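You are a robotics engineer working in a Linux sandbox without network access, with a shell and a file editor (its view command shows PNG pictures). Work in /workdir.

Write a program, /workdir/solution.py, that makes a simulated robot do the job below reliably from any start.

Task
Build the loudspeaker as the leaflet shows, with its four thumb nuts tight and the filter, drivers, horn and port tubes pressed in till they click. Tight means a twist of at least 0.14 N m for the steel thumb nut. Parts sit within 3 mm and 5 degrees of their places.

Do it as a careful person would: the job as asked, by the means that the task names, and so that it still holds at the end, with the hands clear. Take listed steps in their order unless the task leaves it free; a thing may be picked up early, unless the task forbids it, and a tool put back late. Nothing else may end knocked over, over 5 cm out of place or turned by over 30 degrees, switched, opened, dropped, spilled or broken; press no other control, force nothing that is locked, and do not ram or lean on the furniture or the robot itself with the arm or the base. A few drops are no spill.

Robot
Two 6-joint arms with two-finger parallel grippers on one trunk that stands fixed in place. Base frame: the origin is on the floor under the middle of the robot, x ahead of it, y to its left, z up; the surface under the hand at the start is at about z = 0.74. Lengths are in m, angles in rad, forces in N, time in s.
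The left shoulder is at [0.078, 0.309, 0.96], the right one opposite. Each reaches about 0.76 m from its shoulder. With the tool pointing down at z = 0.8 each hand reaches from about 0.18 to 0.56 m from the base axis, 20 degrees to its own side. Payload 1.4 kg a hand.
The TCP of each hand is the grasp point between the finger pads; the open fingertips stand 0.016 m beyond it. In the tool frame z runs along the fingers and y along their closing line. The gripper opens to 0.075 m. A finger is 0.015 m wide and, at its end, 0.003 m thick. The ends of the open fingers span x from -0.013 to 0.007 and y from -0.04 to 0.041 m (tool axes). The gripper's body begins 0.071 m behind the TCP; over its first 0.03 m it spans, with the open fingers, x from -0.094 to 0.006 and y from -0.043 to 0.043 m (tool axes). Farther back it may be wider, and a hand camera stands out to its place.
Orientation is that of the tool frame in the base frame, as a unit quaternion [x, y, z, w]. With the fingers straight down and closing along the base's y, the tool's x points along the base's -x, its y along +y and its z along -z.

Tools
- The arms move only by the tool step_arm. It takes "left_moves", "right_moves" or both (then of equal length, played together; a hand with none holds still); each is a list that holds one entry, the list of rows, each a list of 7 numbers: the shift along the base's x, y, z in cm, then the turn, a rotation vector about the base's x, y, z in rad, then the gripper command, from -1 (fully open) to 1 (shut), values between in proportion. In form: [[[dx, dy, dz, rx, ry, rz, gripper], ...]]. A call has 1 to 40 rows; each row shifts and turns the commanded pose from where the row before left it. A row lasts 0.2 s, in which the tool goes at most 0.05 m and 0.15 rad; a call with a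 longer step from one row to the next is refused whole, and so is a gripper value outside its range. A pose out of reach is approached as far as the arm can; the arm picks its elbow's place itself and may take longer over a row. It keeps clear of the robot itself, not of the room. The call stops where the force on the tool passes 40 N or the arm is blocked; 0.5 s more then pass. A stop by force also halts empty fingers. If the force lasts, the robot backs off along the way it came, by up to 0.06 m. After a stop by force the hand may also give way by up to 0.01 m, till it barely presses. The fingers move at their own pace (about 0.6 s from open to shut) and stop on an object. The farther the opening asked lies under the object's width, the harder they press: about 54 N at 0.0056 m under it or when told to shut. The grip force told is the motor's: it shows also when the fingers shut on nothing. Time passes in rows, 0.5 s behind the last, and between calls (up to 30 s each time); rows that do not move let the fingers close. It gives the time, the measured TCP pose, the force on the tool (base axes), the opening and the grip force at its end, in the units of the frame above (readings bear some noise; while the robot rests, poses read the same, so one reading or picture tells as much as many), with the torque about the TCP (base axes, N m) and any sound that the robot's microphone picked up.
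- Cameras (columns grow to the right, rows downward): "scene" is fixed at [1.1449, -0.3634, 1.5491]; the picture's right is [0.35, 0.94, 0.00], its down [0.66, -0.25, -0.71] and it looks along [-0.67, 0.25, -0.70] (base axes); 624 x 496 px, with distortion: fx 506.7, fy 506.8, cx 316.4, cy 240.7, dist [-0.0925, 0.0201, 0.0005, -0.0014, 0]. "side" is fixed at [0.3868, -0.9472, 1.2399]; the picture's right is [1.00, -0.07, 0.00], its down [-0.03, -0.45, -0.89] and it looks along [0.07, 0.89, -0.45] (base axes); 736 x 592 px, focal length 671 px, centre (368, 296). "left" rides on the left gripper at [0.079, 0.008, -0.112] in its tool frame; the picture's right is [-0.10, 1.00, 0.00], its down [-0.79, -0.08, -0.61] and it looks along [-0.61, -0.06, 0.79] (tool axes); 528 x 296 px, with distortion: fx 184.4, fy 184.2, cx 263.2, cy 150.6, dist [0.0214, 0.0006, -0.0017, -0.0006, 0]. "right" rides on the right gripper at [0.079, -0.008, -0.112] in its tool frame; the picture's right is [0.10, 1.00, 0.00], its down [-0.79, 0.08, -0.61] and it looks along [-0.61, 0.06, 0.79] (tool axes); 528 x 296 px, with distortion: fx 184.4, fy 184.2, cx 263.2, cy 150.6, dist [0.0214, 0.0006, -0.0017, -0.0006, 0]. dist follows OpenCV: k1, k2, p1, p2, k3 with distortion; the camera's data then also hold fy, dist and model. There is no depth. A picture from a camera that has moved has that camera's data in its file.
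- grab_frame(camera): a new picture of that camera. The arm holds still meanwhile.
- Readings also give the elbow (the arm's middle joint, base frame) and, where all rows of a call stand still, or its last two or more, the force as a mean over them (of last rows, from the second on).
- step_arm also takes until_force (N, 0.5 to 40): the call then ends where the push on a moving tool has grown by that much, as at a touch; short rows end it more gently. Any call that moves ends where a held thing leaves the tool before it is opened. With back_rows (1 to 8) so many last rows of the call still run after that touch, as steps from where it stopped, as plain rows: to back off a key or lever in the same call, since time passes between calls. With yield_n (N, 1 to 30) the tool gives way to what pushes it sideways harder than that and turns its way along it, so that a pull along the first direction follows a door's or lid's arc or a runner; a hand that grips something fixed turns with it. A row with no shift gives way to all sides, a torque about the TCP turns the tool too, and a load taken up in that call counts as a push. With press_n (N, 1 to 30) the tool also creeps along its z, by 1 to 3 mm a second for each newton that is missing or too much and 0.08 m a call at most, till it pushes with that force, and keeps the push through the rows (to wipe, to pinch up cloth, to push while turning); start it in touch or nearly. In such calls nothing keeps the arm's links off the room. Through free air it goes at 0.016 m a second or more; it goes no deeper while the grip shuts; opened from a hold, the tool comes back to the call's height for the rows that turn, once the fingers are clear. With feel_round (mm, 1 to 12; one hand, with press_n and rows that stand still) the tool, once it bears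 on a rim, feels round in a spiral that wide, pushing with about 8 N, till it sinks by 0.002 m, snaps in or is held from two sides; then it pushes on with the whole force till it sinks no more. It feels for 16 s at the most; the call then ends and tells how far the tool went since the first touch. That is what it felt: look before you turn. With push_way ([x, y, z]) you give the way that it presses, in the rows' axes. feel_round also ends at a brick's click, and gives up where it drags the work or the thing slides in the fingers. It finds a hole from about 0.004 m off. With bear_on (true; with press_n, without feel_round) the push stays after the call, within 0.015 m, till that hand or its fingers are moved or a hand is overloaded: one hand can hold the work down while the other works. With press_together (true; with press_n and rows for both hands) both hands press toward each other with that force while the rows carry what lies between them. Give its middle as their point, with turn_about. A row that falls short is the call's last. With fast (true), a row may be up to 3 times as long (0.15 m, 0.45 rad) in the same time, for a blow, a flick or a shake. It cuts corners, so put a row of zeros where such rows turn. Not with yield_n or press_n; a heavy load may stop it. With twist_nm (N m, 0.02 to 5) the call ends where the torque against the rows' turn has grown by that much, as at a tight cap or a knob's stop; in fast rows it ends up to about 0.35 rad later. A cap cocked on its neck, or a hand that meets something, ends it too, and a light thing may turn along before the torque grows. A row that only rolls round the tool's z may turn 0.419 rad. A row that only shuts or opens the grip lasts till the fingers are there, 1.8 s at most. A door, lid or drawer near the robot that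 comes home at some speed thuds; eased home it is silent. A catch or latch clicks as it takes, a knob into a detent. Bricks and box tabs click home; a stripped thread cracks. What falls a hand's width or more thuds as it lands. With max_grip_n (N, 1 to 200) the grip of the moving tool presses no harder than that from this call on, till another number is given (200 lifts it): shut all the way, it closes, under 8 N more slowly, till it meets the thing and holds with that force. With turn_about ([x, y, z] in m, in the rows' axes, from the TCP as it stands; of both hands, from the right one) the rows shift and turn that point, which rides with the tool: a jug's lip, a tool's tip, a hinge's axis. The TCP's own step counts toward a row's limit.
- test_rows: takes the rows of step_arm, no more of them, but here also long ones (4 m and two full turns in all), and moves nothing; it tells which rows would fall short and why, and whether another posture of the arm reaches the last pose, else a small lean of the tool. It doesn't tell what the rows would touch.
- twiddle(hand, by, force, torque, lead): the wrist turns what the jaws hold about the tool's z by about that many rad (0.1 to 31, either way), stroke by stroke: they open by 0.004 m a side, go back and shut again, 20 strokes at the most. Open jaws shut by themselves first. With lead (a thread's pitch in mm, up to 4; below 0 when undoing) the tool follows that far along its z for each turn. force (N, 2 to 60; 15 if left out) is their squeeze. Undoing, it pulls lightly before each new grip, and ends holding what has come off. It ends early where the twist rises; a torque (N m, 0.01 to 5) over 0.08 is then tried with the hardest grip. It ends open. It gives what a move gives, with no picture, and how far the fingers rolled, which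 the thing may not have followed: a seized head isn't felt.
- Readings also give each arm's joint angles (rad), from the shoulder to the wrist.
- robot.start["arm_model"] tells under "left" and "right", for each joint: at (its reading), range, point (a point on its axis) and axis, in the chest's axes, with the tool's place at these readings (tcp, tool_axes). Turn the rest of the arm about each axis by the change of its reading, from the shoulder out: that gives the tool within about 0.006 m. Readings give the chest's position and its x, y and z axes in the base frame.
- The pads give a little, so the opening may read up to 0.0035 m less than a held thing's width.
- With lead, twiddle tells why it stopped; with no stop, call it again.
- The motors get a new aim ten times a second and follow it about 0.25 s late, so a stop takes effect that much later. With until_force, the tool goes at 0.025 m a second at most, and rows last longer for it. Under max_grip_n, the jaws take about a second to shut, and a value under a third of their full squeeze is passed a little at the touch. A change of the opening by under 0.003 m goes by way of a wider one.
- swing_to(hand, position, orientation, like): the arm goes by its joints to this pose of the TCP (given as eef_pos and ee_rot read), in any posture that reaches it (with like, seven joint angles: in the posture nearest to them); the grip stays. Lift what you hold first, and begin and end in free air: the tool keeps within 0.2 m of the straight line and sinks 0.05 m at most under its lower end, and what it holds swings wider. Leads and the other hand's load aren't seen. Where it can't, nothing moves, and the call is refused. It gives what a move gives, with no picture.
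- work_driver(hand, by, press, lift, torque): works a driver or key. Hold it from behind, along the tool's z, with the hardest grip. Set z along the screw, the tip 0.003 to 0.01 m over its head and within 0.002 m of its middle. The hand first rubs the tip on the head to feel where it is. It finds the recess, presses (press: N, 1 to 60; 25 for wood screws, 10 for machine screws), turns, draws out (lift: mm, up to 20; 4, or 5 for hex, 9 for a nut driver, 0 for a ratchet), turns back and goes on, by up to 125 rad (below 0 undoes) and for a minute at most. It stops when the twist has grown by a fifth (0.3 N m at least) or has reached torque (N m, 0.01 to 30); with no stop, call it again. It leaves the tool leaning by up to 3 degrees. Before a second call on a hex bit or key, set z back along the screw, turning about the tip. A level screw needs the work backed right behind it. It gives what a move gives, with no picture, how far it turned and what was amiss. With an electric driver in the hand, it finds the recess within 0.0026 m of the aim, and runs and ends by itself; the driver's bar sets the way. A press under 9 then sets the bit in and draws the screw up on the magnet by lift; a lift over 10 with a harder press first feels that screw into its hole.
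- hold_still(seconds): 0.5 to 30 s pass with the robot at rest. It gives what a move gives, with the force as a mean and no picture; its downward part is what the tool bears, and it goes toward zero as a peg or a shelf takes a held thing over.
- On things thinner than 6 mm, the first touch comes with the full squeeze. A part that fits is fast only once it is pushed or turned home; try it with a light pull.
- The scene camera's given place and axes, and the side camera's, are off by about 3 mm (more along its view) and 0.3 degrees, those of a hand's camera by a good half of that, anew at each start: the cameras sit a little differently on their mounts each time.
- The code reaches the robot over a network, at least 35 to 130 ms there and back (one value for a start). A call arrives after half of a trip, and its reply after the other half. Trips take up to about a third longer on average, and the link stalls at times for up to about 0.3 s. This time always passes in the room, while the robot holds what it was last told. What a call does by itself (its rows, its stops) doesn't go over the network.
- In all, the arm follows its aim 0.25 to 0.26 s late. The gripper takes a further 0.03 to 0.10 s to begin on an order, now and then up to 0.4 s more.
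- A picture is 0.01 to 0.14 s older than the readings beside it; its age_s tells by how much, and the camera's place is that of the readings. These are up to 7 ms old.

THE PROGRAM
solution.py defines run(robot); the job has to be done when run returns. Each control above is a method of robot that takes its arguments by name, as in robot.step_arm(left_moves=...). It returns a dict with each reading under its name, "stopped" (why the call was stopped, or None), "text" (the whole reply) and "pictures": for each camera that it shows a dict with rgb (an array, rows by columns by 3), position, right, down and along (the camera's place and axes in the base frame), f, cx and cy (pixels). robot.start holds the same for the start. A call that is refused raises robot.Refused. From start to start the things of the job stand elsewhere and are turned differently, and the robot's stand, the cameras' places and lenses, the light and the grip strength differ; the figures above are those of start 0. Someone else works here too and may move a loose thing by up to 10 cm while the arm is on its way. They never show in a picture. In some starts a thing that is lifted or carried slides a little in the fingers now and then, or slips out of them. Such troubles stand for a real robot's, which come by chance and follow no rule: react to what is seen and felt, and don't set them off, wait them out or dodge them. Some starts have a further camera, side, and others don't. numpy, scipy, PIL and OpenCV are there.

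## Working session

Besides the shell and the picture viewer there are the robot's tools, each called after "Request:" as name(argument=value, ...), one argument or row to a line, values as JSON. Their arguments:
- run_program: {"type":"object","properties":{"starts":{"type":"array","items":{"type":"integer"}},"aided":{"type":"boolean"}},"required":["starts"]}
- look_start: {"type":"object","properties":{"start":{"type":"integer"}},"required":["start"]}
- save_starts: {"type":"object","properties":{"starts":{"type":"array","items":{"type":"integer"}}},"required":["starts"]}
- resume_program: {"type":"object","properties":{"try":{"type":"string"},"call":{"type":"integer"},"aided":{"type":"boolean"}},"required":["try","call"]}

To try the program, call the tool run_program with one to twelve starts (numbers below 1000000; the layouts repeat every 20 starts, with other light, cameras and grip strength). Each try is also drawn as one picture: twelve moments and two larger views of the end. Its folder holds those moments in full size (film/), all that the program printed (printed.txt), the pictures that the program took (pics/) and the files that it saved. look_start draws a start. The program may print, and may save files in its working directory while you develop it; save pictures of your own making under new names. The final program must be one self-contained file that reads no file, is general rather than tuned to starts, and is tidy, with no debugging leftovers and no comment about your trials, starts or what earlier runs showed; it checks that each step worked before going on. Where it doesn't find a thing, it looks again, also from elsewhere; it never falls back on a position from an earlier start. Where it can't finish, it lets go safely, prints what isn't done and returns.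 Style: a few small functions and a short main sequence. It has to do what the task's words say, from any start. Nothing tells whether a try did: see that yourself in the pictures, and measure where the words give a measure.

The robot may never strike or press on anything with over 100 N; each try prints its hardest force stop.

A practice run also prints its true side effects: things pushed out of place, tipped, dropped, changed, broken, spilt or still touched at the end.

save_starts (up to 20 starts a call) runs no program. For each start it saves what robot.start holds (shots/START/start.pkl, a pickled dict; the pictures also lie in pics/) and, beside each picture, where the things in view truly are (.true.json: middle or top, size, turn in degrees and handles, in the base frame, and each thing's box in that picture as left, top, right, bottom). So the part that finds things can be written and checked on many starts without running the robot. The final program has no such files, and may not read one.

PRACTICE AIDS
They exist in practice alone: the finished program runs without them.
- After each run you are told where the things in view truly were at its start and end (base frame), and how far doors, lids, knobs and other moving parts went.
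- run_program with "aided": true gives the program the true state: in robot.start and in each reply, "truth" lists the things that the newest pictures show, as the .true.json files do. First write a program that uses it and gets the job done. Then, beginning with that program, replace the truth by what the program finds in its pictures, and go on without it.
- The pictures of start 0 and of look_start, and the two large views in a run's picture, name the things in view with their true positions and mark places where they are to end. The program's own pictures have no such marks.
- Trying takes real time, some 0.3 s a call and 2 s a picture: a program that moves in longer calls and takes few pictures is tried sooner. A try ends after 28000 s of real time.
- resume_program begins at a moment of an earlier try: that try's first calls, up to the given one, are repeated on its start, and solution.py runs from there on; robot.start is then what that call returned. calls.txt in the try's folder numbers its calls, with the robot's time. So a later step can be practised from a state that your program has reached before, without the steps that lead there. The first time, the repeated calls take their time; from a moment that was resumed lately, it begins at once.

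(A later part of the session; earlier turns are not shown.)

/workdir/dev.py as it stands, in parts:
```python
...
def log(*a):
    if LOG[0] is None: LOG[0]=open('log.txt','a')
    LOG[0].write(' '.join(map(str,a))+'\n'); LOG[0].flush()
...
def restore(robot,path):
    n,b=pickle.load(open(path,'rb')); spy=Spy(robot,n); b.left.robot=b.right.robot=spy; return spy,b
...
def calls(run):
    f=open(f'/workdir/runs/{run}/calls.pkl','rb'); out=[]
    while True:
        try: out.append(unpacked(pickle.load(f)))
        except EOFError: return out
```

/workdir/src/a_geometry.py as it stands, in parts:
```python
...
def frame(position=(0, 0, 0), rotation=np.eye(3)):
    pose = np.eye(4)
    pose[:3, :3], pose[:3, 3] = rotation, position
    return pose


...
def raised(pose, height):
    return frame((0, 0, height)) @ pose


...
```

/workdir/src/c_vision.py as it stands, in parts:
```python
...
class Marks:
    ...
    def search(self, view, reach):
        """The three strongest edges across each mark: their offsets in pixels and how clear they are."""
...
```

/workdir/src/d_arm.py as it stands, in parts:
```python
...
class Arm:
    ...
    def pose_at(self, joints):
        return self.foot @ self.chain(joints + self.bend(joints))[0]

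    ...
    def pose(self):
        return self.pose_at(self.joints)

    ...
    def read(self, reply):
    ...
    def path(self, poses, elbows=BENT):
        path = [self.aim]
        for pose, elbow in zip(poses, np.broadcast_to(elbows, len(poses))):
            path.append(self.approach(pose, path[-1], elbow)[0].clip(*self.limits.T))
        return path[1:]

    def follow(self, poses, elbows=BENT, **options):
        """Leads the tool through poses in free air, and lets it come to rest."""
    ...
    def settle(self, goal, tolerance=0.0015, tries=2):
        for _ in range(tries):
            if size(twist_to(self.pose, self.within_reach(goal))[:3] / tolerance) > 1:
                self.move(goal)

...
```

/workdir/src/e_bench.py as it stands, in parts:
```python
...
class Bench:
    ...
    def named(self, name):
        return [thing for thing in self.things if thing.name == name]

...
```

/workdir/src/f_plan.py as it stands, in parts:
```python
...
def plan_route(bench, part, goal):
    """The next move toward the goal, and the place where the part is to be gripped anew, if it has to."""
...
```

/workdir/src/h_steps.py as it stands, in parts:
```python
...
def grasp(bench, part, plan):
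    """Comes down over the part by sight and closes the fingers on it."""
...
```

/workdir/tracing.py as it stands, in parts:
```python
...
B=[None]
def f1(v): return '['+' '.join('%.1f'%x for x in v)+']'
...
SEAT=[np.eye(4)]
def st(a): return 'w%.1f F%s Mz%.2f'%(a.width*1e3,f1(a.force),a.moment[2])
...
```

View /workdir/v/padcheck.png

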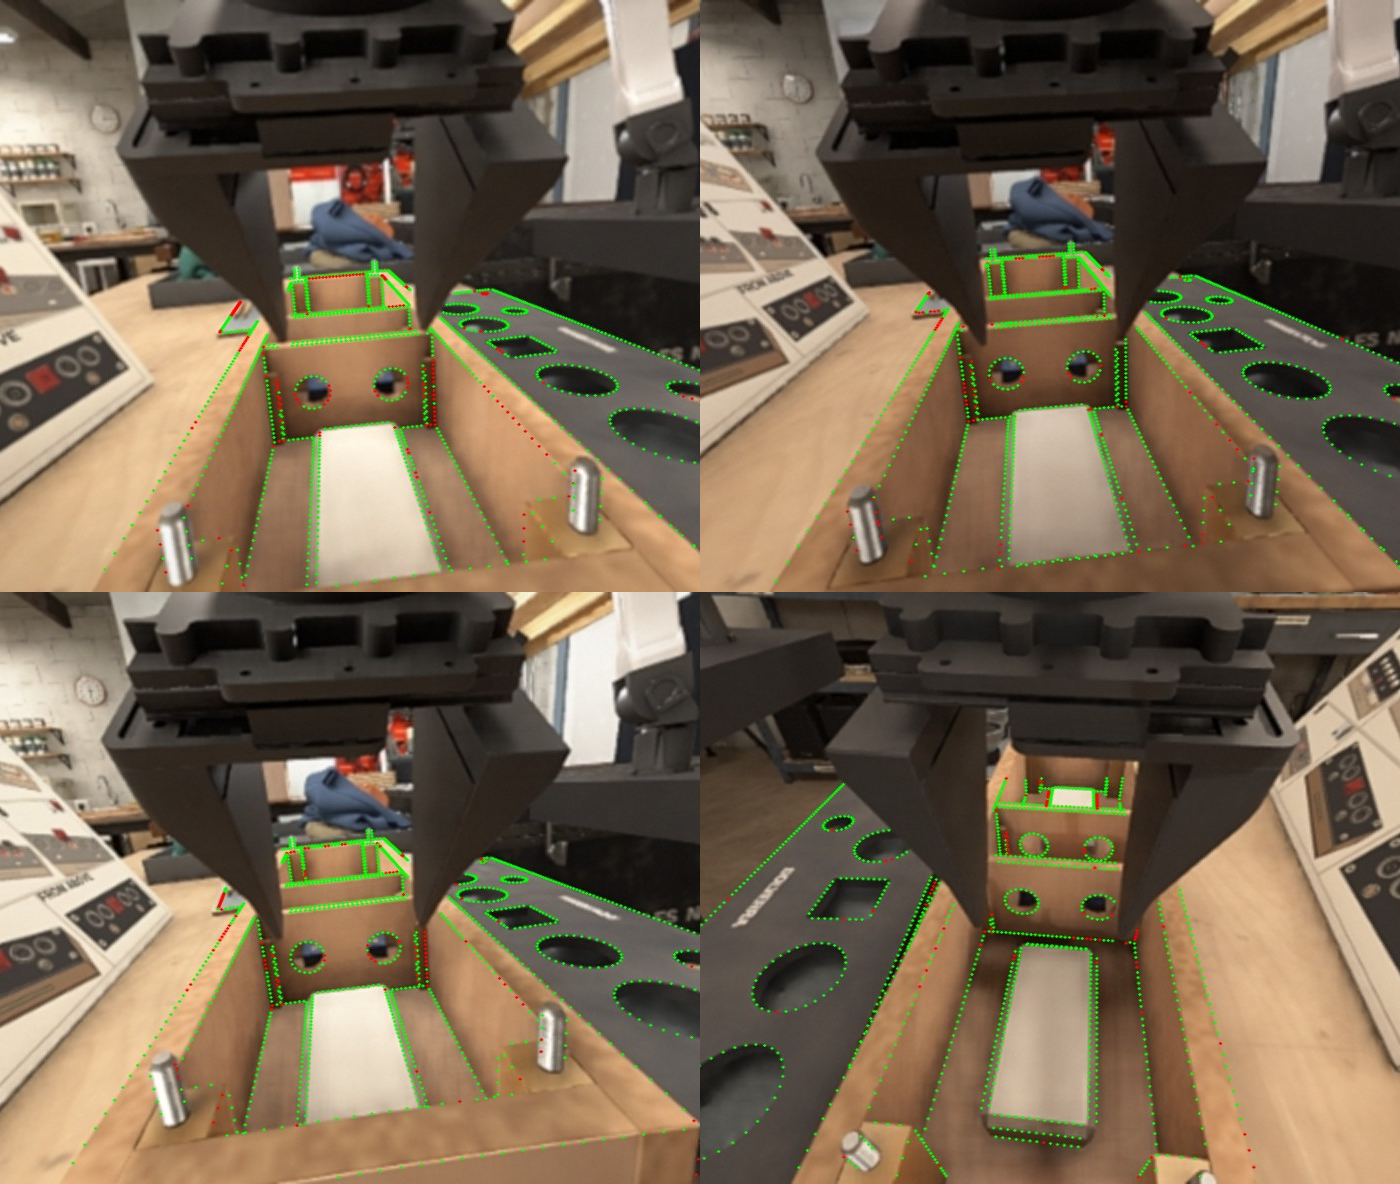

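```bash
cd /workdir; python3 - <<'E'
import re,glob,collections,numpy as np
D=collections.defaultdict(list)
for f in sorted(glob.glob('runs/02[03]_*/log.txt')+glob.glob('runs/019_*/log.txt')):
    name=None
    for l in open(f):
        m=re.search(r'TAKE (\w+)',l)
        if m: name=m[1]
        m=re.search(r'taken \[(.*?)\]',l)
        if m: D[name].append([float(x) for x in m[1].split()])
for k,v in D.items():
    v=np.array(v); print(k,len(v),'x',v[:,0].mean().round(1),v[:,0].std().round(1),'z',np.sort(v[:,1])[[0,1,2,len(v)//2,-3,-2,-1]])
E
grep -n "brace" runs/023_start35/log.txt | grep -v "look\|guess" | head -30 | cut -c1-200; echo; grep -n "brace" runs/023_start24/log.txt | grep -v "look\|guess"| head -30 | cut -c1-200
```

```text
filter 26 x -0.2 1.0 z [-1.4 -1.  -0.8 -0.2  1.1  1.1  1.4]
brace 50 x -0.3 0.9 z [-2.7 -2.1 -1.9 -0.2  0.8  0.9  1.1]
pad 73 x -0.0 0.6 z [-2.  -1.7 -1.6  0.   1.3  1.4  2.1]
baffle 16 x -0.3 0.5 z [-0.8 -0.8 -0.8  0.3  1.1  1.2  1.4]
nut 103 x -0.2 0.8 z [-1.3 -1.3 -1.2 -0.3  1.2  1.3  1.4]
driver 75 x -0.2 1.2 z [-2.8 -1.8 -1.5 -0.1  1.1  1.3  1.3]
horn 28 x -0.5 1.3 z [-2.2 -2.  -1.4 -0.3  0.9  1.   1.1]
port 39 x -0.3 1.0 z [-1.4 -1.2 -1.2  0.   0.8  1.   1.2]
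28:    brace 0.79 [626.9 -402.9 748.0 -0.6] [3.9 2.1 0.0]
29:    brace 0.74 [671.8 -401.8 748.0 0.8] [1.8 3.2 0.0]
56:#52 t=79 TAKE brace right worth 0.52 lean 31 drop 0 [625.6 -402.2 748.0]
83:#92 t=143 SET brace seen [-0.0 -0.5 -0.1 -0.1] T[0.1 -0.9 0.0 0.0 0.0] 
85:#92 t=143 TAKE brace right worth 0.36 lean 27 drop 0 [672.2 -401.7 747.9]
90:PRINT Trying again: the brace is not in the fingers.
91:#98 t=156 TROUBLE dev.Trouble: the brace is not in the fingers < check_grip < follow < lift < move_part < fit_part
102:#110 t=181 FOUND brace [540.5 15.9 751.8] was [695.7 -404.2 793.4] true [553.0 -45.0 752.0 0.0]
103:#110 t=181 TAKE brace right worth 0.86 lean 34 drop 0 [540.5 15.9 751.8]
107:PRINT Trying again: the brace is not where it was.
108:#117 t=192 TROUBLE dev.Trouble: the brace is not where it was < sight < grasp < move_part < fit_part
123:#132 t=233 FOUND brace [617.1 -325.1 747.6] was [540.1 15.0 751.9] true [640.0 -403.0 760.0 90.0]
124:#132 t=233 TAKE brace right worth 0.91 lean 27 drop 0 [617.1 -325.1 747.6]
129:PRINT Trying again: the brace is not where it was.
130:#140 t=248 TROUBLE dev.Trouble: the brace is not where it was < sight < grasp < move_part < fit_part
142:#152 t=272 FOUND brace [508.9 -110.2 751.8] was [613.9 -327.0 747.2] true [553.0 -45.0 752.0 0.0]
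143:#152 t=272 TAKE brace right worth 0.84 lean 27 drop 0 [508.9 -110.2 751.8]
145:  STRAY brace [-3.8 12.6 2.5]
147:PRINT Trying again: the brace is not in the fingers.
148:#161 t=289 TROUBLE dev.Trouble: the brace is not in the fingers < check_grip < grasp < move_part < fit_part
165:#182 t=341 FOUND brace [509.0 -116.1 751.8] was [499.9 -97.8 751.9] true [553.0 -45.0 752.0 0.0]
166:#182 t=341 TAKE brace right worth 0.84 lean 27 drop 0 [509.0 -116.1 751.8]
168:  STRAY brace [-3.9 15.9 2.0]
170:PRINT Trying again: the brace is not in the fingers.
171:#190 t=357 TROUBLE dev.Trouble: the brace is not in the fingers < check_grip < grasp < move_part < fit_part
188:#211 t=408 FOUND brace [789.1 16.7 740.0] was [500.4 -101.1 751.5] true [553.0 -45.0 752.0 0.0]
189:PRINT Trying again: neither arm can bring the brace to its place.
190:#211 t=408 TROUBLE dev.Trouble: neither arm can bring the brace to its place < plan_route < move_part < fit_part
194:#216 t=422 FOUND brace [520.0 -174.7 751.7] was [789.1 16.7 740.0] true [553.0 -45.0 752.0 0.0]
195:#216 t=422 TAKE brace right worth 0.47 lean 27 drop 0 [520.0 -174.7 751.7]

28:    brace 0.75 [624.6 -404.6 748.0 -0.3] [1.6 0.4 0.0]
29:    brace 0.64 [669.9 -404.1 748.0 0.5] [-0.1 0.9 0.0]
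51:#45 t=70 TAKE brace right worth 0.57 lean 31 drop 0 [621.3 -406.7 748.0]
52:  STRAY brace [2.6 3.5 -1.5]
79:#88 t=137 SET brace seen [-1.1 0.4 0.8 -0.4] T[0.1 -0.8 0.0 0.0 0.0] 
81:#88 t=137 TAKE brace right worth 0.36 lean 27 drop 0 [670.3 -403.4 747.8]
86:PRINT Trying again: the brace is not in the fingers.
87:#99 t=153 TROUBLE dev.Trouble: the brace is not in the fingers < check_grip < follow < lift < move_part < fit_part
92:#105 t=164 FOUND brace [670.9 -403.5 747.7] was [694.1 -404.8 782.3] true [671.0 -406.0 748.0 0.0]
93:#105 t=164 TAKE brace right worth 0.36 lean 27 drop 0 [670.9 -403.5 747.7]
120:#147 t=228 SET brace seen [0.0 -0.5 -0.0 -0.1] T[-0.1 -0.2 0.0 0.0 0.0] 
```

```bash
cd /workdir; sed -n 85,101p runs/023_start35/log.txt | cut -c1-260; echo; sed -n 81,100p runs/023_start24/log.txt | cut -c1-260; python3 - <<'E'
from dev import *
for run,rng in (('023_start35',range(94,100)),('023_start24',range(94,103))):
    C=calls(run)
    for i in rng:
        n,k,r=C[i]
        if n=='step_arm':
            rows=np.array(k['right_moves'][0])
            print(run,i,len(rows),'sum',rows[:,:3].sum(0)*10,{a:b for a,b in k.items() if 'moves' not in a},'pos',np.array(r['right_eef_pos'])*1e3,'w',r['right_gripper_width'],'g',r['right_grip_force'],'F',r['right_contact_force'],r['stopped'],r.get('heard'),[(np.array(t['centre'])*1e3).round().tolist()+[t['tilt']] for t in r.get('truth') or [] if 'brace' in t['name'] and t['centre'][1]<-.3])
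        else: print(run,i,n)
E
```

```text
#92 t=143 TAKE brace right worth 0.36 lean 27 drop 0 [672.2 -401.7 747.9]
  #94 look r 0.80/378  [0.3 0.3 0.8 0.1 -0.1 0.0] bra 0.78/152
  #96 look r 0.78/367  [-0.1 0.0 0.3 0.0 -0.0 0.0] bra 0.73/155
  #97 taken [1.0 0.3 0.2] w8.2 F[-2.8 0.0 0.6] Mz0.10 tilt 11
  #98 t=156.3 step_arm {} stopped=stopped in row 10 (right hand): the held thing left the tool; the commanded pose is now the measured one | stopped in row 10 (right hand): the held thing left the tool; the commanded pose is now the measured one
PRINT Trying again: the brace is not in the fingers.
#98 t=156 TROUBLE dev.Trouble: the brace is not in the fingers < check_grip < follow < lift < move_part < fit_part
  #98 let go at [-312.4 -98.4 41.5] T[-301.8 -43.6 8.0 86.0 90.0] w0.0 F[-0.3 -0.4 0.1] Mz0.01
  #102 look r 0.80/870  [-0.4 -1.0 -0.7 0.1 0.1 -0.2] 
  #104 look r 0.73/236  [-0.1 -0.3 -0.6 -0.1 0.2 -0.2] 
  guess 0.61 [556.4 43.9 751.8]
  #106 look r 0.80/646  [-0.3 -0.2 -0.0 0.0 0.1 -0.1] 
  guess 0.61 [556.4 43.8 751.8]
  #108 look r 0.80/603  [-0.1 -0.3 0.0 0.1 0.1 -0.2] 
  guess 0.60 [556.4 43.8 751.8]
  #110 look r 0.80/958  [0.4 0.2 -0.9 0.1 0.1 -0.0] 
  guess 0.67 [540.5 15.9 751.8]

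#88 t=137 TAKE brace right worth 0.36 lean 27 drop 0 [670.3 -403.4 747.8]
  #90 look r 0.74/378  [-0.1 0.2 0.3 0.1 -0.0 0.1] bra 0.71/150
  #92 look r 0.72/369  [-0.2 0.0 0.7 0.0 -0.1 0.1] bra 0.64/154
  #98 taken [1.5 0.8 0.1] w7.8 F[0.0 1.1 2.4] Mz-0.08 tilt 8
  #99 t=153.9 step_arm {} stopped=stopped in row 8 (right hand): the held thing left the tool; the commanded pose is now the measured one | stopped in row 8 (right hand): the held thing left the tool; the commanded pose is now the measured one
PRINT Trying again: the brace is not in the fingers.
#99 t=153 TROUBLE dev.Trouble: the brace is not in the fingers < check_grip < follow < lift < move_part < fit_part
  #99 let go at [-314.7 -106.9 30.5] T[-312.5 -82.3 -4.0 85.0 0.0] w0.1 F[2.6 0.2 0.5] Mz-0.01
  #103 look r 0.72/864  [-0.4 0.0 -0.8 0.1 0.1 -0.0] 
  #105 look r 0.66/224  [0.1 0.1 -0.4 -0.1 0.1 -0.1] 
  guess 0.74 [670.9 -403.5 747.7]
#105 t=164 FOUND brace [670.9 -403.5 747.7] was [694.1 -404.8 782.3] true [671.0 -406.0 748.0 0.0]
#105 t=164 TAKE brace right worth 0.36 lean 27 drop 0 [670.9 -403.5 747.7]
  #107 look r 0.73/366  [0.2 1.1 1.0 0.0 -0.2 0.1] bra 0.71/143
  #109 look r 0.72/380  [0.2 0.6 0.5 0.1 -0.2 0.1] bra 0.65/154
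  #113 taken [1.0 -0.4 0.3] w7.9 F[-3.6 -0.4 0.8] Mz0.02 tilt 5
  #117 look r 0.73/1510  [0.2 -0.4 -0.2 0.1 0.1 -0.1] 
    #120 r1.0 f1.5 [-15.6 178.3 25.0] T[-14.6 178.7 21.0 -4.0 1.0] w5.3 F[2.3 2.4 2.3] Mz-0.01
    #121 r1.0 f1.5 [-15.3 177.2 24.1] T[-14.6 178.7 21.0 -4.0 1.0] w5.2 F[-1.5 0.9 4.0] Mz-0.03
    #122 r1.0 f1.5 [-15.3 177.0 24.4] T[-14.6 178.7 21.0 -4.0 1.0] w5.2 F[-1.8 0.5 4.4] Mz-0.07
023_start35 94 grab_frame
023_start35 95 5 sum [  0.3  -0.7 -37.3] {} pos [ 662.1 -401.1  814.1] w 0.0274 g 0.1 F [0.6, 0.0, 0.6] None None [[670.0, -405.0, 780.0, 0]]
023_start35 96 grab_frame
023_start35 97 1 sum [0. 0. 0.] {'max_grip_n': 10} pos [ 656.3 -401.5  810.7] w 0.0082 g 20.3 F [-2.8, 0.0, 0.6] None None [[665.0, -406.0, 780.0, 11]]
023_start35 98 10 sum [ 1.  -0.1 54.1] {} pos [ 661.5 -402.7  855.4] w 0.0 g 28.0 F [-0.3, -0.4, 0.1] stopped in row 10 (right hand): the held thing left the tool; the commanded pose is now the measured one None [[640.0, -403.0, 763.0, 90]]
023_start35 99 1 sum [0. 0. 0.] {'max_grip_n': 200} pos [ 661.5 -402.8  855.6] w 0.011 g 0.0 F [-0.4, 0.5, 0.0] None None [[640.0, -403.0, 763.0, 90]]
023_start24 94 2 sum [2.1 2.5 7.6] {} pos [ 662.3 -400.9  810.8] w 0.0272 g 0.0 F [3.5, -0.4, 0.1] None None [[671.0, -406.0, 780.0, 0]]
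023_start24 95 2 sum [ 0.3 -0.5  0.8] {} pos [ 664.2 -400.6  814. ] w 0.0272 g 0.0 F [2.4, 0.4, -0.4] None None [[671.0, -406.0, 780.0, 0]]
023_start24 96 2 sum [-0.9 -3.6 -0.7] {} pos [ 664.7 -403.3  813.4] w 0.0272 g 0.1 F [3.5, -0.1, -0.3] None None [[671.0, -406.0, 780.0, 0]]
023_start24 97 2 sum [-1.   2.7 -0.7] {} pos [ 663.2 -402.5  813.8] w 0.0272 g 0.0 F [-2.9, 0.7, 0.5] None None [[671.0, -406.0, 780.0, 0]]
023_start24 98 1 sum [0. 0. 0.] {'max_grip_n': 10} pos [ 658.1 -402.4  813. ] w 0.0078 g 20.5 F [0.0, 1.1, 2.4] None None [[667.0, -406.0, 780.0, 8]]
023_start24 99 10 sum [ 0.1  0.4 47.4] {} pos [ 661.8 -402.6  843.3] w 0.0001 g 41.7 F [2.6, 0.2, 0.5] stopped in row 8 (right hand): the held thing left the tool; the commanded pose is now the measured one None [[671.0, -406.0, 780.0, 0]]
023_start24 100 1 sum [0. 0. 0.] {'max_grip_n': 200} pos [ 661.9 -402.9  843.4] w 0.0109 g 0.0 F [1.9, -0.1, 0.3] None None [[671.0, -406.0, 780.0, 0]]
023_start24 101 4 sum [-0.9  0.4 33. ] {} pos [ 661.  -402.6  868.9] w 0.0109 g 0.1 F [-0.6, 0.1, -0.8] None None [[671.0, -406.0, 780.0, 0]]
023_start24 102 20 sum [-85.6   1.1  50.8] {} pos [ 574.6 -403.4  930.2] w 0.0109 g 0.1 F [-3.2, 0.9, -0.5] None None [[671.0, -406.0, 780.0, 0]]
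```

```bash
cd /workdir; for f in runs/019_*/log.txt runs/020_*/log.txt runs/023_*/log.txt runs/018_*/log.txt; do awk -v F=$f '/TAKE brace/{t=$0} /taken/&&t{print substr(F,6,12), t, "|", $0; t=""}' $f; done | sed 's/TAKE brace right//; s/worth//; s/drop 0//' | cut -c1-170 | awk '$0~/\[6[6-9]/' | head -50
```

```text
019_start64/ #88 t=142   0.36 lean 27  [670.8 -402.9 747.9] |   #93 taken [-0.6 -0.5 -0.0] w10.0 F[-2.5 0.5 1.5] Mz0.05 tilt 6
019_start70/ #84 t=138   0.36 lean 27  [670.0 -407.8 747.9] |   #89 taken [-0.2 0.5 0.1] w7.5 F[-8.6 1.4 4.7] Mz0.07 tilt 11
019_start71/ #101 t=154   0.43 lean 23  [662.9 -405.3 748.1] |   #108 taken [-2.1 -1.9 -0.3] w6.9 F[-0.2 -0.3 2.0] Mz0.08 tilt 11
019_start75/ #81 t=135   0.36 lean 27  [670.6 -404.0 748.0] |   #86 taken [-0.4 -0.9 -0.0] w10.7 F[1.0 0.4 2.4] Mz0.00 tilt 5
019_start77/ #130 t=192   0.37 lean 23  [664.4 -401.0 748.0] |   #135 taken [0.1 -0.5 0.1] w10.4 F[2.1 0.0 0.6] Mz0.02 tilt 5
019_start78/ #97 t=148   0.37 lean 23  [667.6 -402.8 747.9] |   #102 taken [0.6 -0.4 0.0] w10.0 F[1.8 -0.6 1.5] Mz-0.01 tilt 3
019_start79/ #85 t=133   0.37 lean 31  [661.5 -402.6 748.0] |   #91 taken [0.2 -0.5 0.2] w8.9 F[-0.3 -0.3 1.4] Mz0.00 tilt 3
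019_start80/ #104 t=163   0.37 lean 23  [672.7 -408.4 747.9] |   #111 taken [-0.5 -1.4 -0.2] w10.1 F[-2.8 0.7 1.8] Mz0.00 tilt 4
020_start101 #80 t=127   0.42 lean 23  [664.1 -408.2 748.0] |   #87 taken [0.2 0.0 -0.2] w8.0 F[-0.6 0.6 0.9] Mz-0.01 tilt 5
020_start102 #87 t=133   0.37 lean 23  [671.8 -408.9 748.0] |   #94 taken [-0.2 -0.7 0.1] w7.5 F[3.0 1.5 0.8] Mz0.02 tilt 3
020_start103 #87 t=133   0.37 lean 23  [666.5 -406.3 748.1] |   #93 taken [-0.7 -0.1 -0.2] w9.6 F[-2.5 -0.6 2.2] Mz0.02 tilt 6
020_start105 #84 t=130   0.43 lean 23  [663.0 -405.0 748.0] |   #90 taken [-0.5 0.4 0.0] w5.8 F[-0.8 0.0 -0.4] Mz0.03 tilt 1
020_start106 #143 t=203   0.44 lean 31  [661.4 -414.0 747.9] |   #149 taken [0.3 -0.5 0.1] w8.8 F[0.8 -0.5 1.2] Mz0.01 tilt 2
020_start107 #100 t=180   0.37 lean 23  [668.9 -408.2 748.0] |   #107 taken [-1.4 -0.8 -0.3] w9.6 F[2.0 1.8 0.3] Mz0.00 tilt 6
020_start108 #88 t=133   0.37 lean 23  [669.6 -408.6 748.1] |   #93 taken [1.2 0.8 -0.0] w9.8 F[-0.2 0.0 2.1] Mz0.04 tilt 6
020_start109 #81 t=129   0.42 lean 23  [665.2 -398.7 748.1] |   #87 taken [-0.8 -0.2 -0.0] w7.4 F[0.5 -0.3 2.7] Mz-0.03 tilt 9
023_start23/ #87 t=136   0.37 lean 23  [667.9 -408.1 748.1] |   #94 taken [0.1 -0.2 -0.0] w6.5 F[-13.8 1.6 0.5] Mz0.11 tilt 5
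023_start24/ #88 t=137   0.36 lean 27  [670.3 -403.4 747.8] |   #98 taken [1.5 0.8 0.1] w7.8 F[0.0 1.1 2.4] Mz-0.08 tilt 8
023_start24/ #105 t=164   0.36 lean 27  [670.9 -403.5 747.7] |   #113 taken [1.0 -0.4 0.3] w7.9 F[-3.6 -0.4 0.8] Mz0.02 tilt 5
023_start30/ #87 t=139   0.36 lean 27  [666.4 -411.4 748.0] |   #92 taken [-0.2 0.9 0.0] w9.7 F[1.4 0.5 1.2] Mz0.04 tilt 5
023_start31/ #82 t=127   0.43 lean 23  [661.1 -409.6 748.0] |   #87 taken [1.0 0.5 0.3] w9.4 F[0.6 0.1 1.6] Mz0.04 tilt 7
023_start33/ #80 t=129   0.38 lean 18  [669.0 -405.7 748.0] |   #85 taken [0.2 -0.7 -0.0] w9.8 F[-8.2 0.4 2.6] Mz-0.01 tilt 9
023_start35/ #92 t=143   0.36 lean 27  [672.2 -401.7 747.9] |   #97 taken [1.0 0.3 0.2] w8.2 F[-2.8 0.0 0.6] Mz0.10 tilt 11
023_start38/ #85 t=137   0.37 lean 23  [669.0 -403.3 748.0] |   #92 taken [0.6 -0.1 0.3] w8.7 F[0.3 -0.3 0.0] Mz-0.02 tilt 2
023_start39/ #109 t=170   0.38 lean 31  [665.2 -400.6 748.0] |   #115 taken [-1.2 0.8 -0.0] w5.8 F[-14.3 1.9 0.6] Mz-0.06 tilt 16
018_start50/ #79 t=119   0.43 lean 23  [666.2 -409.7 748.0] |   #86 taken [0.6 0.8 -0.0] w6.0 F[2.1 -0.4 1.3] Mz0.03 tilt 1
018_start51/ #117 t=168   0.41 lean 27  [673.4 -421.8 740.0] |   #125 taken [0.8 0.5 0.3] w9.8 F[2.2 -0.3 3.1] Mz0.10 tilt 3
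018_start53/ #82 t=129   0.44 lean 18  [667.8 -404.9 748.0] |   #89 taken [0.1 -0.3 0.0] w6.8 F[2.2 0.3 1.5] Mz0.05 tilt 4
018_start56/ #83 t=138   0.42 lean 27  [672.0 -402.5 748.1] |   #89 taken [-1.4 0.0 -0.1] w8.9 F[-4.8 -0.3 0.7] Mz0.02 tilt 9
018_start58/ #138 t=224   0.43 lean 23  [668.2 -402.9 748.0] |   #145 taken [-0.7 -0.9 -0.1] w7.4 F[-9.4 0.1 1.7] Mz-0.06 tilt 8
018_start59/ #100 t=156   0.43 lean 23  [661.3 -404.8 748.1] |   #105 taken [0.9 -0.3 0.2] w6.2 F[-11.5 1.1 1.9] Mz-0.02 tilt 14
018_start60/ #126 t=187   0.43 lean 23  [672.6 -406.1 748.1] |   #131 taken [-0.3 -0.3 0.0] w7.5 F[-4.6 0.7 2.9] Mz-0.02 tilt 13
018_start65/ #88 t=139   0.48 lean 23  [663.4 -406.8 748.0] |   #95 taken [0.1 0.8 0.0] w6.6 F[0.5 -0.8 2.2] Mz0.15 tilt 8
```

```bash
cd /workdir; cat > exp2.py <<'E'
"""far brace experiment"""
from tracing import *
def state(b,a,tag):
    T=b.robot.truth or []
    br=[f1([*np.array(t['centre'])*1e3,t['tilt']]) for t in T if 'brace' in t['name'] and t['centre'][1]<-.3]
    o=[t['name'][6:9]+' %.0f'%(t['centre'][2]*1e3) for t in T if t['name'] in('steel thumb nut','felt pad')]
    s=' '.join([tag,f1((a.pose[:3,3]-P[0][:3,3])*1e3),st(a),*br,*o]); log('EXP',s); print(s)
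P=[None]
def trial(robot,run,mode):
    spy,b=restore(robot,f'/workdir/runs/{run}/ck_2.pkl'); b.robot=spy; B[0]=b
    b.cabinet.shape.fitted=[(SHAPES[name],p) for (name,_),(_,p) in zip(LEAFLET,b.cabinet.shape.fitted)]
    for t in b.things:
        if t is not b.cabinet: t.shape=SHAPES[t.name]
    part=b.named('brace')[0]; seat=LEAFLET[2][1]; SEAT[0]=seat
    plan,spot=plan_route(b,part,b.cabinet.pose@seat); a=plan.arm
    dev.grasp(b,part,plan); P[0]=part.pose@plan.take; state(b,a,'gripped')
    try:
        if mode>=1:
            for i in range(4): a.settle(P[0],tries=1); state(b,a,'settle')
        top=a.pose_at(a.aim)
        for i in range(1,10):
            a.follow([raised(top,.005*i)],free=False); state(b,a,'up%d'%(5*i))
    except Trouble as t: state(b,a,str(t))
E
cat > solution.py <<'E'
import sys; sys.path.insert(0,'/workdir')
import exp2
def run(robot): exp2.trial(robot,'023_start35',0)
E
grep -n "checkpoint 2" runs/023_start35/log.txt runs/023_start24/log.txt; sed -n 90,96p runs/023_start35/calls.txt | cut -c1-120
```

```text
runs/023_start35/log.txt:84:== checkpoint 2 at call 92 t=143.1
runs/023_start24/log.txt:80:== checkpoint 2 at call 88 t=137.2
90 141.1 s step_arm
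91 143.1 s step_arm
92 143.2 s grab_frame
93 148.9 s step_arm
94 149.0 s grab_frame
95 151.0 s step_arm
96 151.1 s grab_frame
```

Request:
resume_program(
  try="023_start35",
  call=92,
  aided=true,
)

```text
start 35: the program ran to its end; ended at 163 s after 14 calls; force stops 0; side effects: ff brace2 is still touched; picture: runs/024_start35/film.png
truly, at the start (base frame, m): plywood speaker cabinet middle [0.556, -0.077, 0.787], turned -83.0 degrees; plywood brace middle [0.623, -0.405, 0.78], turned -90.0 degrees; felt pad middle [0.563, -0.368, 0.758], turned -90.0 degrees; plywood brace middle [0.67, -0.405, 0.78], turned -90.0 degrees; felt pad middle [0.487, -0.368, 0.758], turned -90.0 degrees; speaker baffle middle [0.383, -0.08, 0.768], turned -90.0 degrees; filter module middle [0.525, -0.469, 0.761], turned -90.0 degrees; steel thumb nut middle [0.419, -0.333, 0.754], turned -90.0 degrees; steel thumb nut middle [0.419, -0.381, 0.754], turned -90.0 degrees; steel thumb nut middle [0.419, -0.429, 0.754], turned -90.0 degrees; steel thumb nut middle [0.419, -0.477, 0.754], turned -90.0 degrees; cone driver middle [0.45, 0.205, 0.77], turned -90.0 degrees; cone driver middle [0.45, 0.295, 0.77], turned -90.0 degrees; cone driver middle [0.545, 0.205, 0.77], turned -90.0 degrees; cone driver middle [0.545, 0.295, 0.77], turned -90.0 degrees; treble horn middle [0.645, 0.25, 0.77], turned -90.0 degrees
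truly, at the end (base frame, m): plywood speaker cabinet middle [0.556, -0.077, 0.787], turned -83.0 degrees; plywood brace middle [0.553, -0.045, 0.784], turned 7.0 degrees; felt pad middle [0.564, -0.368, 0.758], turned -90.0 degrees; plywood brace middle [0.676, -0.406, 0.824], turned -89.0 degrees; felt pad middle [0.488, -0.368, 0.758], turned -90.0 degrees; speaker baffle middle [0.383, -0.08, 0.768], turned -90.0 degrees; filter module middle [0.556, -0.077, 0.765], turned -84.0 degrees; steel thumb nut middle [0.42, -0.333, 0.754], turned -90.0 degrees; steel thumb nut middle [0.42, -0.381, 0.754], turned -90.0 degrees; steel thumb nut middle [0.42, -0.429, 0.754], turned -90.0 degrees; steel thumb nut middle [0.42, -0.477, 0.754], turned -90.0 degrees; cone driver middle [0.45, 0.205, 0.77], turned -90.0 degrees; cone driver middle [0.45, 0.295, 0.77], turned -90.0 degrees; cone driver middle [0.545, 0.205, 0.77], turned -90.0 degrees; cone driver middle [0.545, 0.295, 0.77], turned -90.0 degrees; treble horn middle [0.645, 0.25, 0.77], turned -90.0 degrees
gripped [-5.3 -1.1 -6.2] w9.3 F[-9.7 1.8 2.6] Mz0.09 [666.0 -406.0 780.0 11.0] ad 758 ad 758 thu 754 thu 754 thu 754 thu 754
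up5 [-13.5 -2.2 -2.0] w5.8 F[11.1 1.1 1.1] Mz-0.17 [661.0 -406.0 785.0 21.0] ad 758 ad 758 thu 754 thu 754 thu 754 thu 754
up10 [-13.2 -0.4 -1.4] w5.7 F[5.9 -0.4 -1.9] Mz-0.04 [660.0 -406.0 786.0 21.0] ad 758 ad 758 thu 754 thu 754 thu 754 thu 754
up15 [-13.8 -1.7 -1.2] w5.5 F[-2.1 0.8 -0.9] Mz-0.06 [660.0 -406.0 786.0 22.0] ad 758 ad 758 thu 754 thu 754 thu 754 thu 754
up20 [-5.1 -2.1 17.8] w5.4 F[-0.4 0.3 0.4] Mz0.01 [673.0 -406.0 802.0 24.0] ad 758 ad 758 thu 754 thu 754 thu 754 thu 754
up25 [-2.7 -2.1 20.9] w5.5 F[-0.8 -0.5 -1.2] Mz-0.01 [675.0 -406.0 805.0 25.0] ad 758 ad 758 thu 754 thu 754 thu 754 thu 754
up30 [-3.5 -2.5 26.0] w5.5 F[-12.1 1.9 -1.0] Mz-0.01 [675.0 -406.0 810.0 25.0] ad 758 ad 758 thu 754 thu 754 thu 754 thu 754
up35 [-2.8 -2.2 32.5] w5.5 F[-0.4 0.2 -0.7] Mz0.02 [676.0 -406.0 817.0 25.0] ad 758 ad 758 thu 754 thu 754 thu 754 thu 754
up40 [-2.7 -2.5 36.5] w5.5 F[-0.4 -0.6 -1.5] Mz-0.02 [676.0 -406.0 820.0 25.0] ad 758 ad 758 thu 754 thu 754 thu 754 thu 754
up45 [-2.7 -2.2 40.0] w5.5 F[0.5 0.0 -1.5] Mz0.02 [676.0 -406.0 824.0 25.0] ad 758 ad 758 thu 754 thu 754 thu 754 thu 754
```

```bash
cd /workdir; cat > solution.py <<'E'
import sys; sys.path.insert(0,'/workdir')
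import exp2
def run(robot): exp2.trial(robot,'023_start35',1)
E
```

```text
(no output)
```

Request:
resume_program(
  try="023_start35",
  call=92,
  aided=true,
)

```text
start 35: the program ran to its end; ended at 169 s after 20 calls; force stops 0; side effects: ff brace2 is still touched; picture: runs/025_start35/film.png
truly, at the start (base frame, m): plywood speaker cabinet middle [0.556, -0.077, 0.787], turned -83.0 degrees; plywood brace middle [0.623, -0.405, 0.78], turned -90.0 degrees; felt pad middle [0.563, -0.368, 0.758], turned -90.0 degrees; plywood brace middle [0.67, -0.405, 0.78], turned -90.0 degrees; felt pad middle [0.487, -0.368, 0.758], turned -90.0 degrees; speaker baffle middle [0.383, -0.08, 0.768], turned -90.0 degrees; filter module middle [0.525, -0.469, 0.761], turned -90.0 degrees; steel thumb nut middle [0.419, -0.333, 0.754], turned -90.0 degrees; steel thumb nut middle [0.419, -0.381, 0.754], turned -90.0 degrees; steel thumb nut middle [0.419, -0.429, 0.754], turned -90.0 degrees; steel thumb nut middle [0.419, -0.477, 0.754], turned -90.0 degrees; cone driver middle [0.45, 0.205, 0.77], turned -90.0 degrees; cone driver middle [0.45, 0.295, 0.77], turned -90.0 degrees; cone driver middle [0.545, 0.205, 0.77], turned -90.0 degrees; cone driver middle [0.545, 0.295, 0.77], turned -90.0 degrees; treble horn middle [0.645, 0.25, 0.77], turned -90.0 degrees
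truly, at the end (base frame, m): plywood speaker cabinet middle [0.556, -0.077, 0.787], turned -83.0 degrees; plywood brace middle [0.553, -0.045, 0.784], turned 7.0 degrees; felt pad middle [0.567, -0.366, 0.758], turned -89.0 degrees; plywood brace middle [0.693, -0.406, 0.824], turned -89.0 degrees; felt pad middle [0.492, -0.367, 0.758], turned -89.0 degrees; speaker baffle middle [0.383, -0.08, 0.768], turned -90.0 degrees; filter module middle [0.556, -0.077, 0.765], turned -84.0 degrees; steel thumb nut middle [0.423, -0.333, 0.754], turned -89.0 degrees; steel thumb nut middle [0.424, -0.381, 0.754], turned -89.0 degrees; steel thumb nut middle [0.424, -0.429, 0.754], turned -90.0 degrees; steel thumb nut middle [0.425, -0.477, 0.754], turned -90.0 degrees; cone driver middle [0.45, 0.205, 0.77], turned -90.0 degrees; cone driver middle [0.45, 0.295, 0.77], turned -90.0 degrees; cone driver middle [0.545, 0.205, 0.77], turned -90.0 degrees; cone driver middle [0.545, 0.295, 0.77], turned -90.0 degrees; treble horn middle [0.645, 0.25, 0.77], turned -90.0 degrees
gripped [-5.6 0.2 0.7] w7.3 F[2.7 0.2 3.4] Mz0.06 [666.0 -406.0 780.0 9.0] ad 758 ad 758 thu 754 thu 754 thu 754 thu 754
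settle [-6.5 0.1 0.6] w7.2 F[-0.2 -0.5 2.2] Mz0.09 [666.0 -406.0 780.0 10.0] ad 758 ad 758 thu 754 thu 754 thu 754 thu 754
settle [-5.8 0.4 0.7] w7.3 F[1.4 -0.2 3.5] Mz0.03 [666.0 -406.0 781.0 10.0] ad 758 ad 758 thu 754 thu 754 thu 754 thu 754
settle [-5.5 -1.2 0.1] w7.5 F[-7.9 1.3 3.5] Mz-0.04 [666.0 -406.0 780.0 9.0] ad 758 ad 758 thu 754 thu 754 thu 754 thu 754
settle [-4.1 -1.0 0.4] w7.6 F[-1.7 0.9 4.6] Mz-0.08 [667.0 -406.0 780.0 8.0] ad 758 ad 758 thu 754 thu 754 thu 754 thu 754
up5 [-4.6 -1.1 0.1] w7.4 F[-4.9 0.6 0.5] Mz0.07 [666.0 -406.0 780.0 9.0] ad 758 ad 758 thu 754 thu 754 thu 754 thu 754
up10 [-5.8 -0.6 0.7] w7.2 F[-6.0 0.2 1.2] Mz0.09 [666.0 -406.0 781.0 10.0] ad 758 ad 758 thu 754 thu 754 thu 754 thu 754
up15 [-6.6 -0.6 1.6] w6.9 F[-6.7 0.1 1.1] Mz0.12 [665.0 -406.0 782.0 11.0] ad 758 ad 758 thu 754 thu 754 thu 754 thu 754
up20 [-7.5 -0.6 2.5] w6.8 F[-4.9 0.1 0.2] Mz0.07 [665.0 -406.0 783.0 12.0] ad 758 ad 758 thu 754 thu 754 thu 754 thu 754
up25 [-6.6 0.1 7.5] w6.3 F[12.4 -0.2 -1.3] Mz-0.04 [667.0 -404.0 787.0 16.0] ad 758 ad 758 thu 754 thu 754 thu 754 thu 754
up30 [-5.5 -0.6 11.6] w5.7 F[-2.2 -0.2 -3.3] Mz0.01 [671.0 -406.0 793.0 22.0] ad 758 ad 758 thu 754 thu 754 thu 754 thu 754
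up35 [11.1 -1.0 31.5] w5.4 F[1.6 0.9 -0.8] Mz0.01 [692.0 -406.0 814.0 28.0] ad 758 ad 758 thu 754 thu 754 thu 754 thu 754
up40 [12.0 -1.3 37.0] w5.4 F[-1.8 0.6 -1.5] Mz0.03 [693.0 -406.0 820.0 28.0] ad 758 ad 758 thu 754 thu 754 thu 754 thu 754
up45 [12.0 -1.0 40.6] w5.4 F[-0.3 0.4 -0.5] Mz-0.01 [693.0 -406.0 824.0 28.0] ad 758 ad 758 thu 754 thu 754 thu 754 thu 754
```

```bash
cd /workdir; python3 - <<'E'
s=open('exp2.py').read()
s=s.replace("        if mode>=1:","        if mode==1:")
s=s.replace("""        for i in range(1,10):
""","""        back=(part.pose-a.pose@a.hold)[:3,3]*(1,1,0)
        if mode>=2:
            print('back',back*1e3)
            for i in range(1,5): a.follow([frame((back+(0,0,.01))*i/4)@top],free=False); state(b,a,'in%d'%i)
            top=frame(back+(0,0,.01))@top
        for i in range(1,10 if mode<2 else 5):
""")
open('exp2.py','w').write(s)
E
cat > solution.py <<'E'
import sys; sys.path.insert(0,'/workdir')
import exp2
def run(robot): exp2.trial(robot,'023_start35',2)
E
```

```text
(no output)
```

Request:
resume_program(
  try="023_start35",
  call=92,
  aided=true,
)

```text
start 35: the program ran to its end; ended at 165 s after 16 calls; force stops 0; side effects: ff brace2 is still touched; picture: runs/026_start35/film.png
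truly, at the start (base frame, m): plywood speaker cabinet middle [0.556, -0.077, 0.787], turned -83.0 degrees; plywood brace middle [0.623, -0.405, 0.78], turned -90.0 degrees; felt pad middle [0.563, -0.368, 0.758], turned -90.0 degrees; plywood brace middle [0.67, -0.405, 0.78], turned -90.0 degrees; felt pad middle [0.487, -0.368, 0.758], turned -90.0 degrees; speaker baffle middle [0.383, -0.08, 0.768], turned -90.0 degrees; filter module middle [0.525, -0.469, 0.761], turned -90.0 degrees; steel thumb nut middle [0.419, -0.333, 0.754], turned -90.0 degrees; steel thumb nut middle [0.419, -0.381, 0.754], turned -90.0 degrees; steel thumb nut middle [0.419, -0.429, 0.754], turned -90.0 degrees; steel thumb nut middle [0.419, -0.477, 0.754], turned -90.0 degrees; cone driver middle [0.45, 0.205, 0.77], turned -90.0 degrees; cone driver middle [0.45, 0.295, 0.77], turned -90.0 degrees; cone driver middle [0.545, 0.205, 0.77], turned -90.0 degrees; cone driver middle [0.545, 0.295, 0.77], turned -90.0 degrees; treble horn middle [0.645, 0.25, 0.77], turned -90.0 degrees
truly, at the end (base frame, m): plywood speaker cabinet middle [0.556, -0.077, 0.787], turned -83.0 degrees; plywood brace middle [0.553, -0.045, 0.784], turned 7.0 degrees; felt pad middle [0.563, -0.368, 0.758], turned -90.0 degrees; plywood brace middle [0.66, -0.406, 0.812], turned -90.0 degrees; felt pad middle [0.487, -0.368, 0.758], turned -90.0 degrees; speaker baffle middle [0.383, -0.08, 0.768], turned -90.0 degrees; filter module middle [0.556, -0.077, 0.765], turned -84.0 degrees; steel thumb nut middle [0.419, -0.333, 0.754], turned -90.0 degrees; steel thumb nut middle [0.419, -0.381, 0.754], turned -90.0 degrees; steel thumb nut middle [0.419, -0.429, 0.754], turned -90.0 degrees; steel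 thumb nut middle [0.419, -0.477, 0.754], turned -90.0 degrees; cone driver middle [0.45, 0.205, 0.77], turned -90.0 degrees; cone driver middle [0.45, 0.295, 0.77], turned -90.0 degrees; cone driver middle [0.545, 0.205, 0.77], turned -90.0 degrees; cone driver middle [0.545, 0.295, 0.77], turned -90.0 degrees; treble horn middle [0.645, 0.25, 0.77], turned -90.0 degrees
gripped [-3.1 0.3 0.7] w8.0 F[-0.8 0.6 3.0] Mz-0.01 [667.0 -406.0 780.0 6.0] ad 758 ad 758 thu 754 thu 754 thu 754 thu 754
back [-19.2  -0.3  -0. ]
in1 [-8.2 -0.6 1.7] w7.1 F[9.2 1.0 1.0] Mz-0.08 [665.0 -406.0 781.0 12.0] ad 758 ad 758 thu 754 thu 754 thu 754 thu 754
in2 [-16.9 -1.2 4.1] w5.7 F[3.5 -1.2 0.5] Mz-0.03 [660.0 -406.0 785.0 21.0] ad 758 ad 758 thu 754 thu 754 thu 754 thu 754
in3 [-19.0 -1.6 4.2] w5.4 F[3.9 1.2 -0.5] Mz-0.12 [659.0 -406.0 786.0 22.0] ad 758 ad 758 thu 754 thu 754 thu 754 thu 754
in4 [-20.3 -1.5 4.3] w5.4 F[4.3 0.7 -0.8] Mz-0.06 [658.0 -406.0 786.0 24.0] ad 758 ad 758 thu 754 thu 754 thu 754 thu 754
up5 [-21.2 -1.3 7.7] w5.4 F[4.2 -0.7 -3.0] Mz-0.01 [658.0 -406.0 789.0 24.0] ad 759 ad 759 thu 755 thu 755 thu 755 thu 755
up10 [-19.2 -1.3 24.1] w5.4 F[-8.0 1.4 -1.6] Mz0.04 [660.0 -406.0 807.0 25.0] ad 758 ad 758 thu 754 thu 754 thu 754 thu 754
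up15 [-19.3 -1.4 26.2] w5.4 F[-1.7 0.0 -0.4] Mz0.00 [660.0 -406.0 809.0 25.0] ad 758 ad 758 thu 754 thu 754 thu 754 thu 754
up20 [-20.0 -1.4 29.0] w5.4 F[-10.4 1.2 -0.5] Mz-0.04 [659.0 -406.0 812.0 25.0] ad 758 ad 758 thu 754 thu 754 thu 754 thu 754
```

```bash
cd /workdir; python3 - <<'E'
s=open('exp2.py').read()
s=s.replace("def trial(robot,run,mode):","def trial(robot,run,mode,squeeze=10):\n    g=Arm.grip; Arm.grip=lambda a,o,s=200:g(a,o,squeeze if s==10 else s)")
s=s.replace("""' '.join([tag,f1((a.pose[:3,3]-P[0][:3,3])*1e3),st(a),*br,*o])""","""' '.join([tag,f1((a.pose[:3,3]-P[0][:3,3])*1e3),'w%.1f g%.0f Fz%.1f'%(a.width*1e3,b.robot.last['right_grip_force'],a.force[2]),*br,*o[:1]])""")
open('exp2.py','w').write(s)
E
cat > solution.py <<'E'
import sys; sys.path.insert(0,'/workdir')
import exp2
def run(robot): exp2.trial(robot,'023_start35',0,3)
E
```

```text
(no output)
```

Request:
resume_program(
  try="023_start35",
  call=92,
  aided=true,
)

```text
start 35: the program ran to its end; ended at 163 s after 14 calls; force stops 0; side effects: ff brace2 is still touched; picture: runs/027_start35/film.png
truly, at the start (base frame, m): plywood speaker cabinet middle [0.556, -0.077, 0.787], turned -83.0 degrees; plywood brace middle [0.623, -0.405, 0.78], turned -90.0 degrees; felt pad middle [0.563, -0.368, 0.758], turned -90.0 degrees; plywood brace middle [0.67, -0.405, 0.78], turned -90.0 degrees; felt pad middle [0.487, -0.368, 0.758], turned -90.0 degrees; speaker baffle middle [0.383, -0.08, 0.768], turned -90.0 degrees; filter module middle [0.525, -0.469, 0.761], turned -90.0 degrees; steel thumb nut middle [0.419, -0.333, 0.754], turned -90.0 degrees; steel thumb nut middle [0.419, -0.381, 0.754], turned -90.0 degrees; steel thumb nut middle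 [0.419, -0.429, 0.754], turned -90.0 degrees; steel thumb nut middle [0.419, -0.477, 0.754], turned -90.0 degrees; cone driver middle [0.45, 0.205, 0.77], turned -90.0 degrees; cone driver middle [0.45, 0.295, 0.77], turned -90.0 degrees; cone driver middle [0.545, 0.205, 0.77], turned -90.0 degrees; cone driver middle [0.545, 0.295, 0.77], turned -90.0 degrees; treble horn middle [0.645, 0.25, 0.77], turned -90.0 degrees
truly, at the end (base frame, m): plywood speaker cabinet middle [0.556, -0.077, 0.787], turned -83.0 degrees; plywood brace middle [0.553, -0.045, 0.784], turned 7.0 degrees; felt pad middle [0.565, -0.368, 0.758], turned -90.0 degrees; plywood brace middle [0.675, -0.407, 0.825], turned -90.0 degrees; felt pad middle [0.49, -0.368, 0.758], turned -90.0 degrees; speaker baffle middle [0.383, -0.08, 0.768], turned -90.0 degrees; filter module middle [0.556, -0.077, 0.765], turned -84.0 degrees; steel thumb nut middle [0.422, -0.333, 0.754], turned -90.0 degrees; steel thumb nut middle [0.422, -0.381, 0.754], turned -90.0 degrees; steel thumb nut middle [0.421, -0.429, 0.754], turned -90.0 degrees; steel thumb nut middle [0.421, -0.477, 0.754], turned -90.0 degrees; cone driver middle [0.45, 0.205, 0.77], turned -90.0 degrees; cone driver middle [0.45, 0.295, 0.77], turned -90.0 degrees; cone driver middle [0.545, 0.205, 0.77], turned -90.0 degrees; cone driver middle [0.545, 0.295, 0.77], turned -90.0 degrees; treble horn middle [0.645, 0.25, 0.77], turned -90.0 degrees
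gripped [-3.6 0.1 -4.5] w10.2 g5 Fz1.7 [667.0 -406.0 780.0 8.0] ad 758
up5 [-4.0 0.7 -3.4] w9.9 g4 Fz-2.3 [666.0 -406.0 781.0 9.0] ad 758
up10 [-11.8 0.4 1.0] w5.4 g55 Fz-1.0 [663.0 -405.0 784.0 20.0] ad 758
up15 [-11.8 0.5 2.5] w6.2 g7 Fz0.0 [663.0 -405.0 786.0 20.0] ad 758
up20 [-12.8 1.0 3.4] w5.9 g6 Fz-1.4 [662.0 -405.0 787.0 21.0] ad 758
up25 [-6.8 0.9 18.2] w5.7 g5 Fz-1.2 [670.0 -406.0 802.0 24.0] ad 758
up30 [-5.1 -0.1 23.8] w5.7 g5 Fz-2.0 [672.0 -406.0 808.0 25.0] ad 758
up35 [-2.6 -0.5 30.4] w5.7 g5 Fz-1.3 [675.0 -407.0 815.0 25.0] ad 758
up40 [-3.1 -0.3 35.0] w5.7 g5 Fz-0.6 [675.0 -407.0 820.0 25.0] ad 758
up45 [-3.2 -0.3 40.0] w5.7 g5 Fz-1.8 [675.0 -407.0 825.0 25.0] ad 758
```

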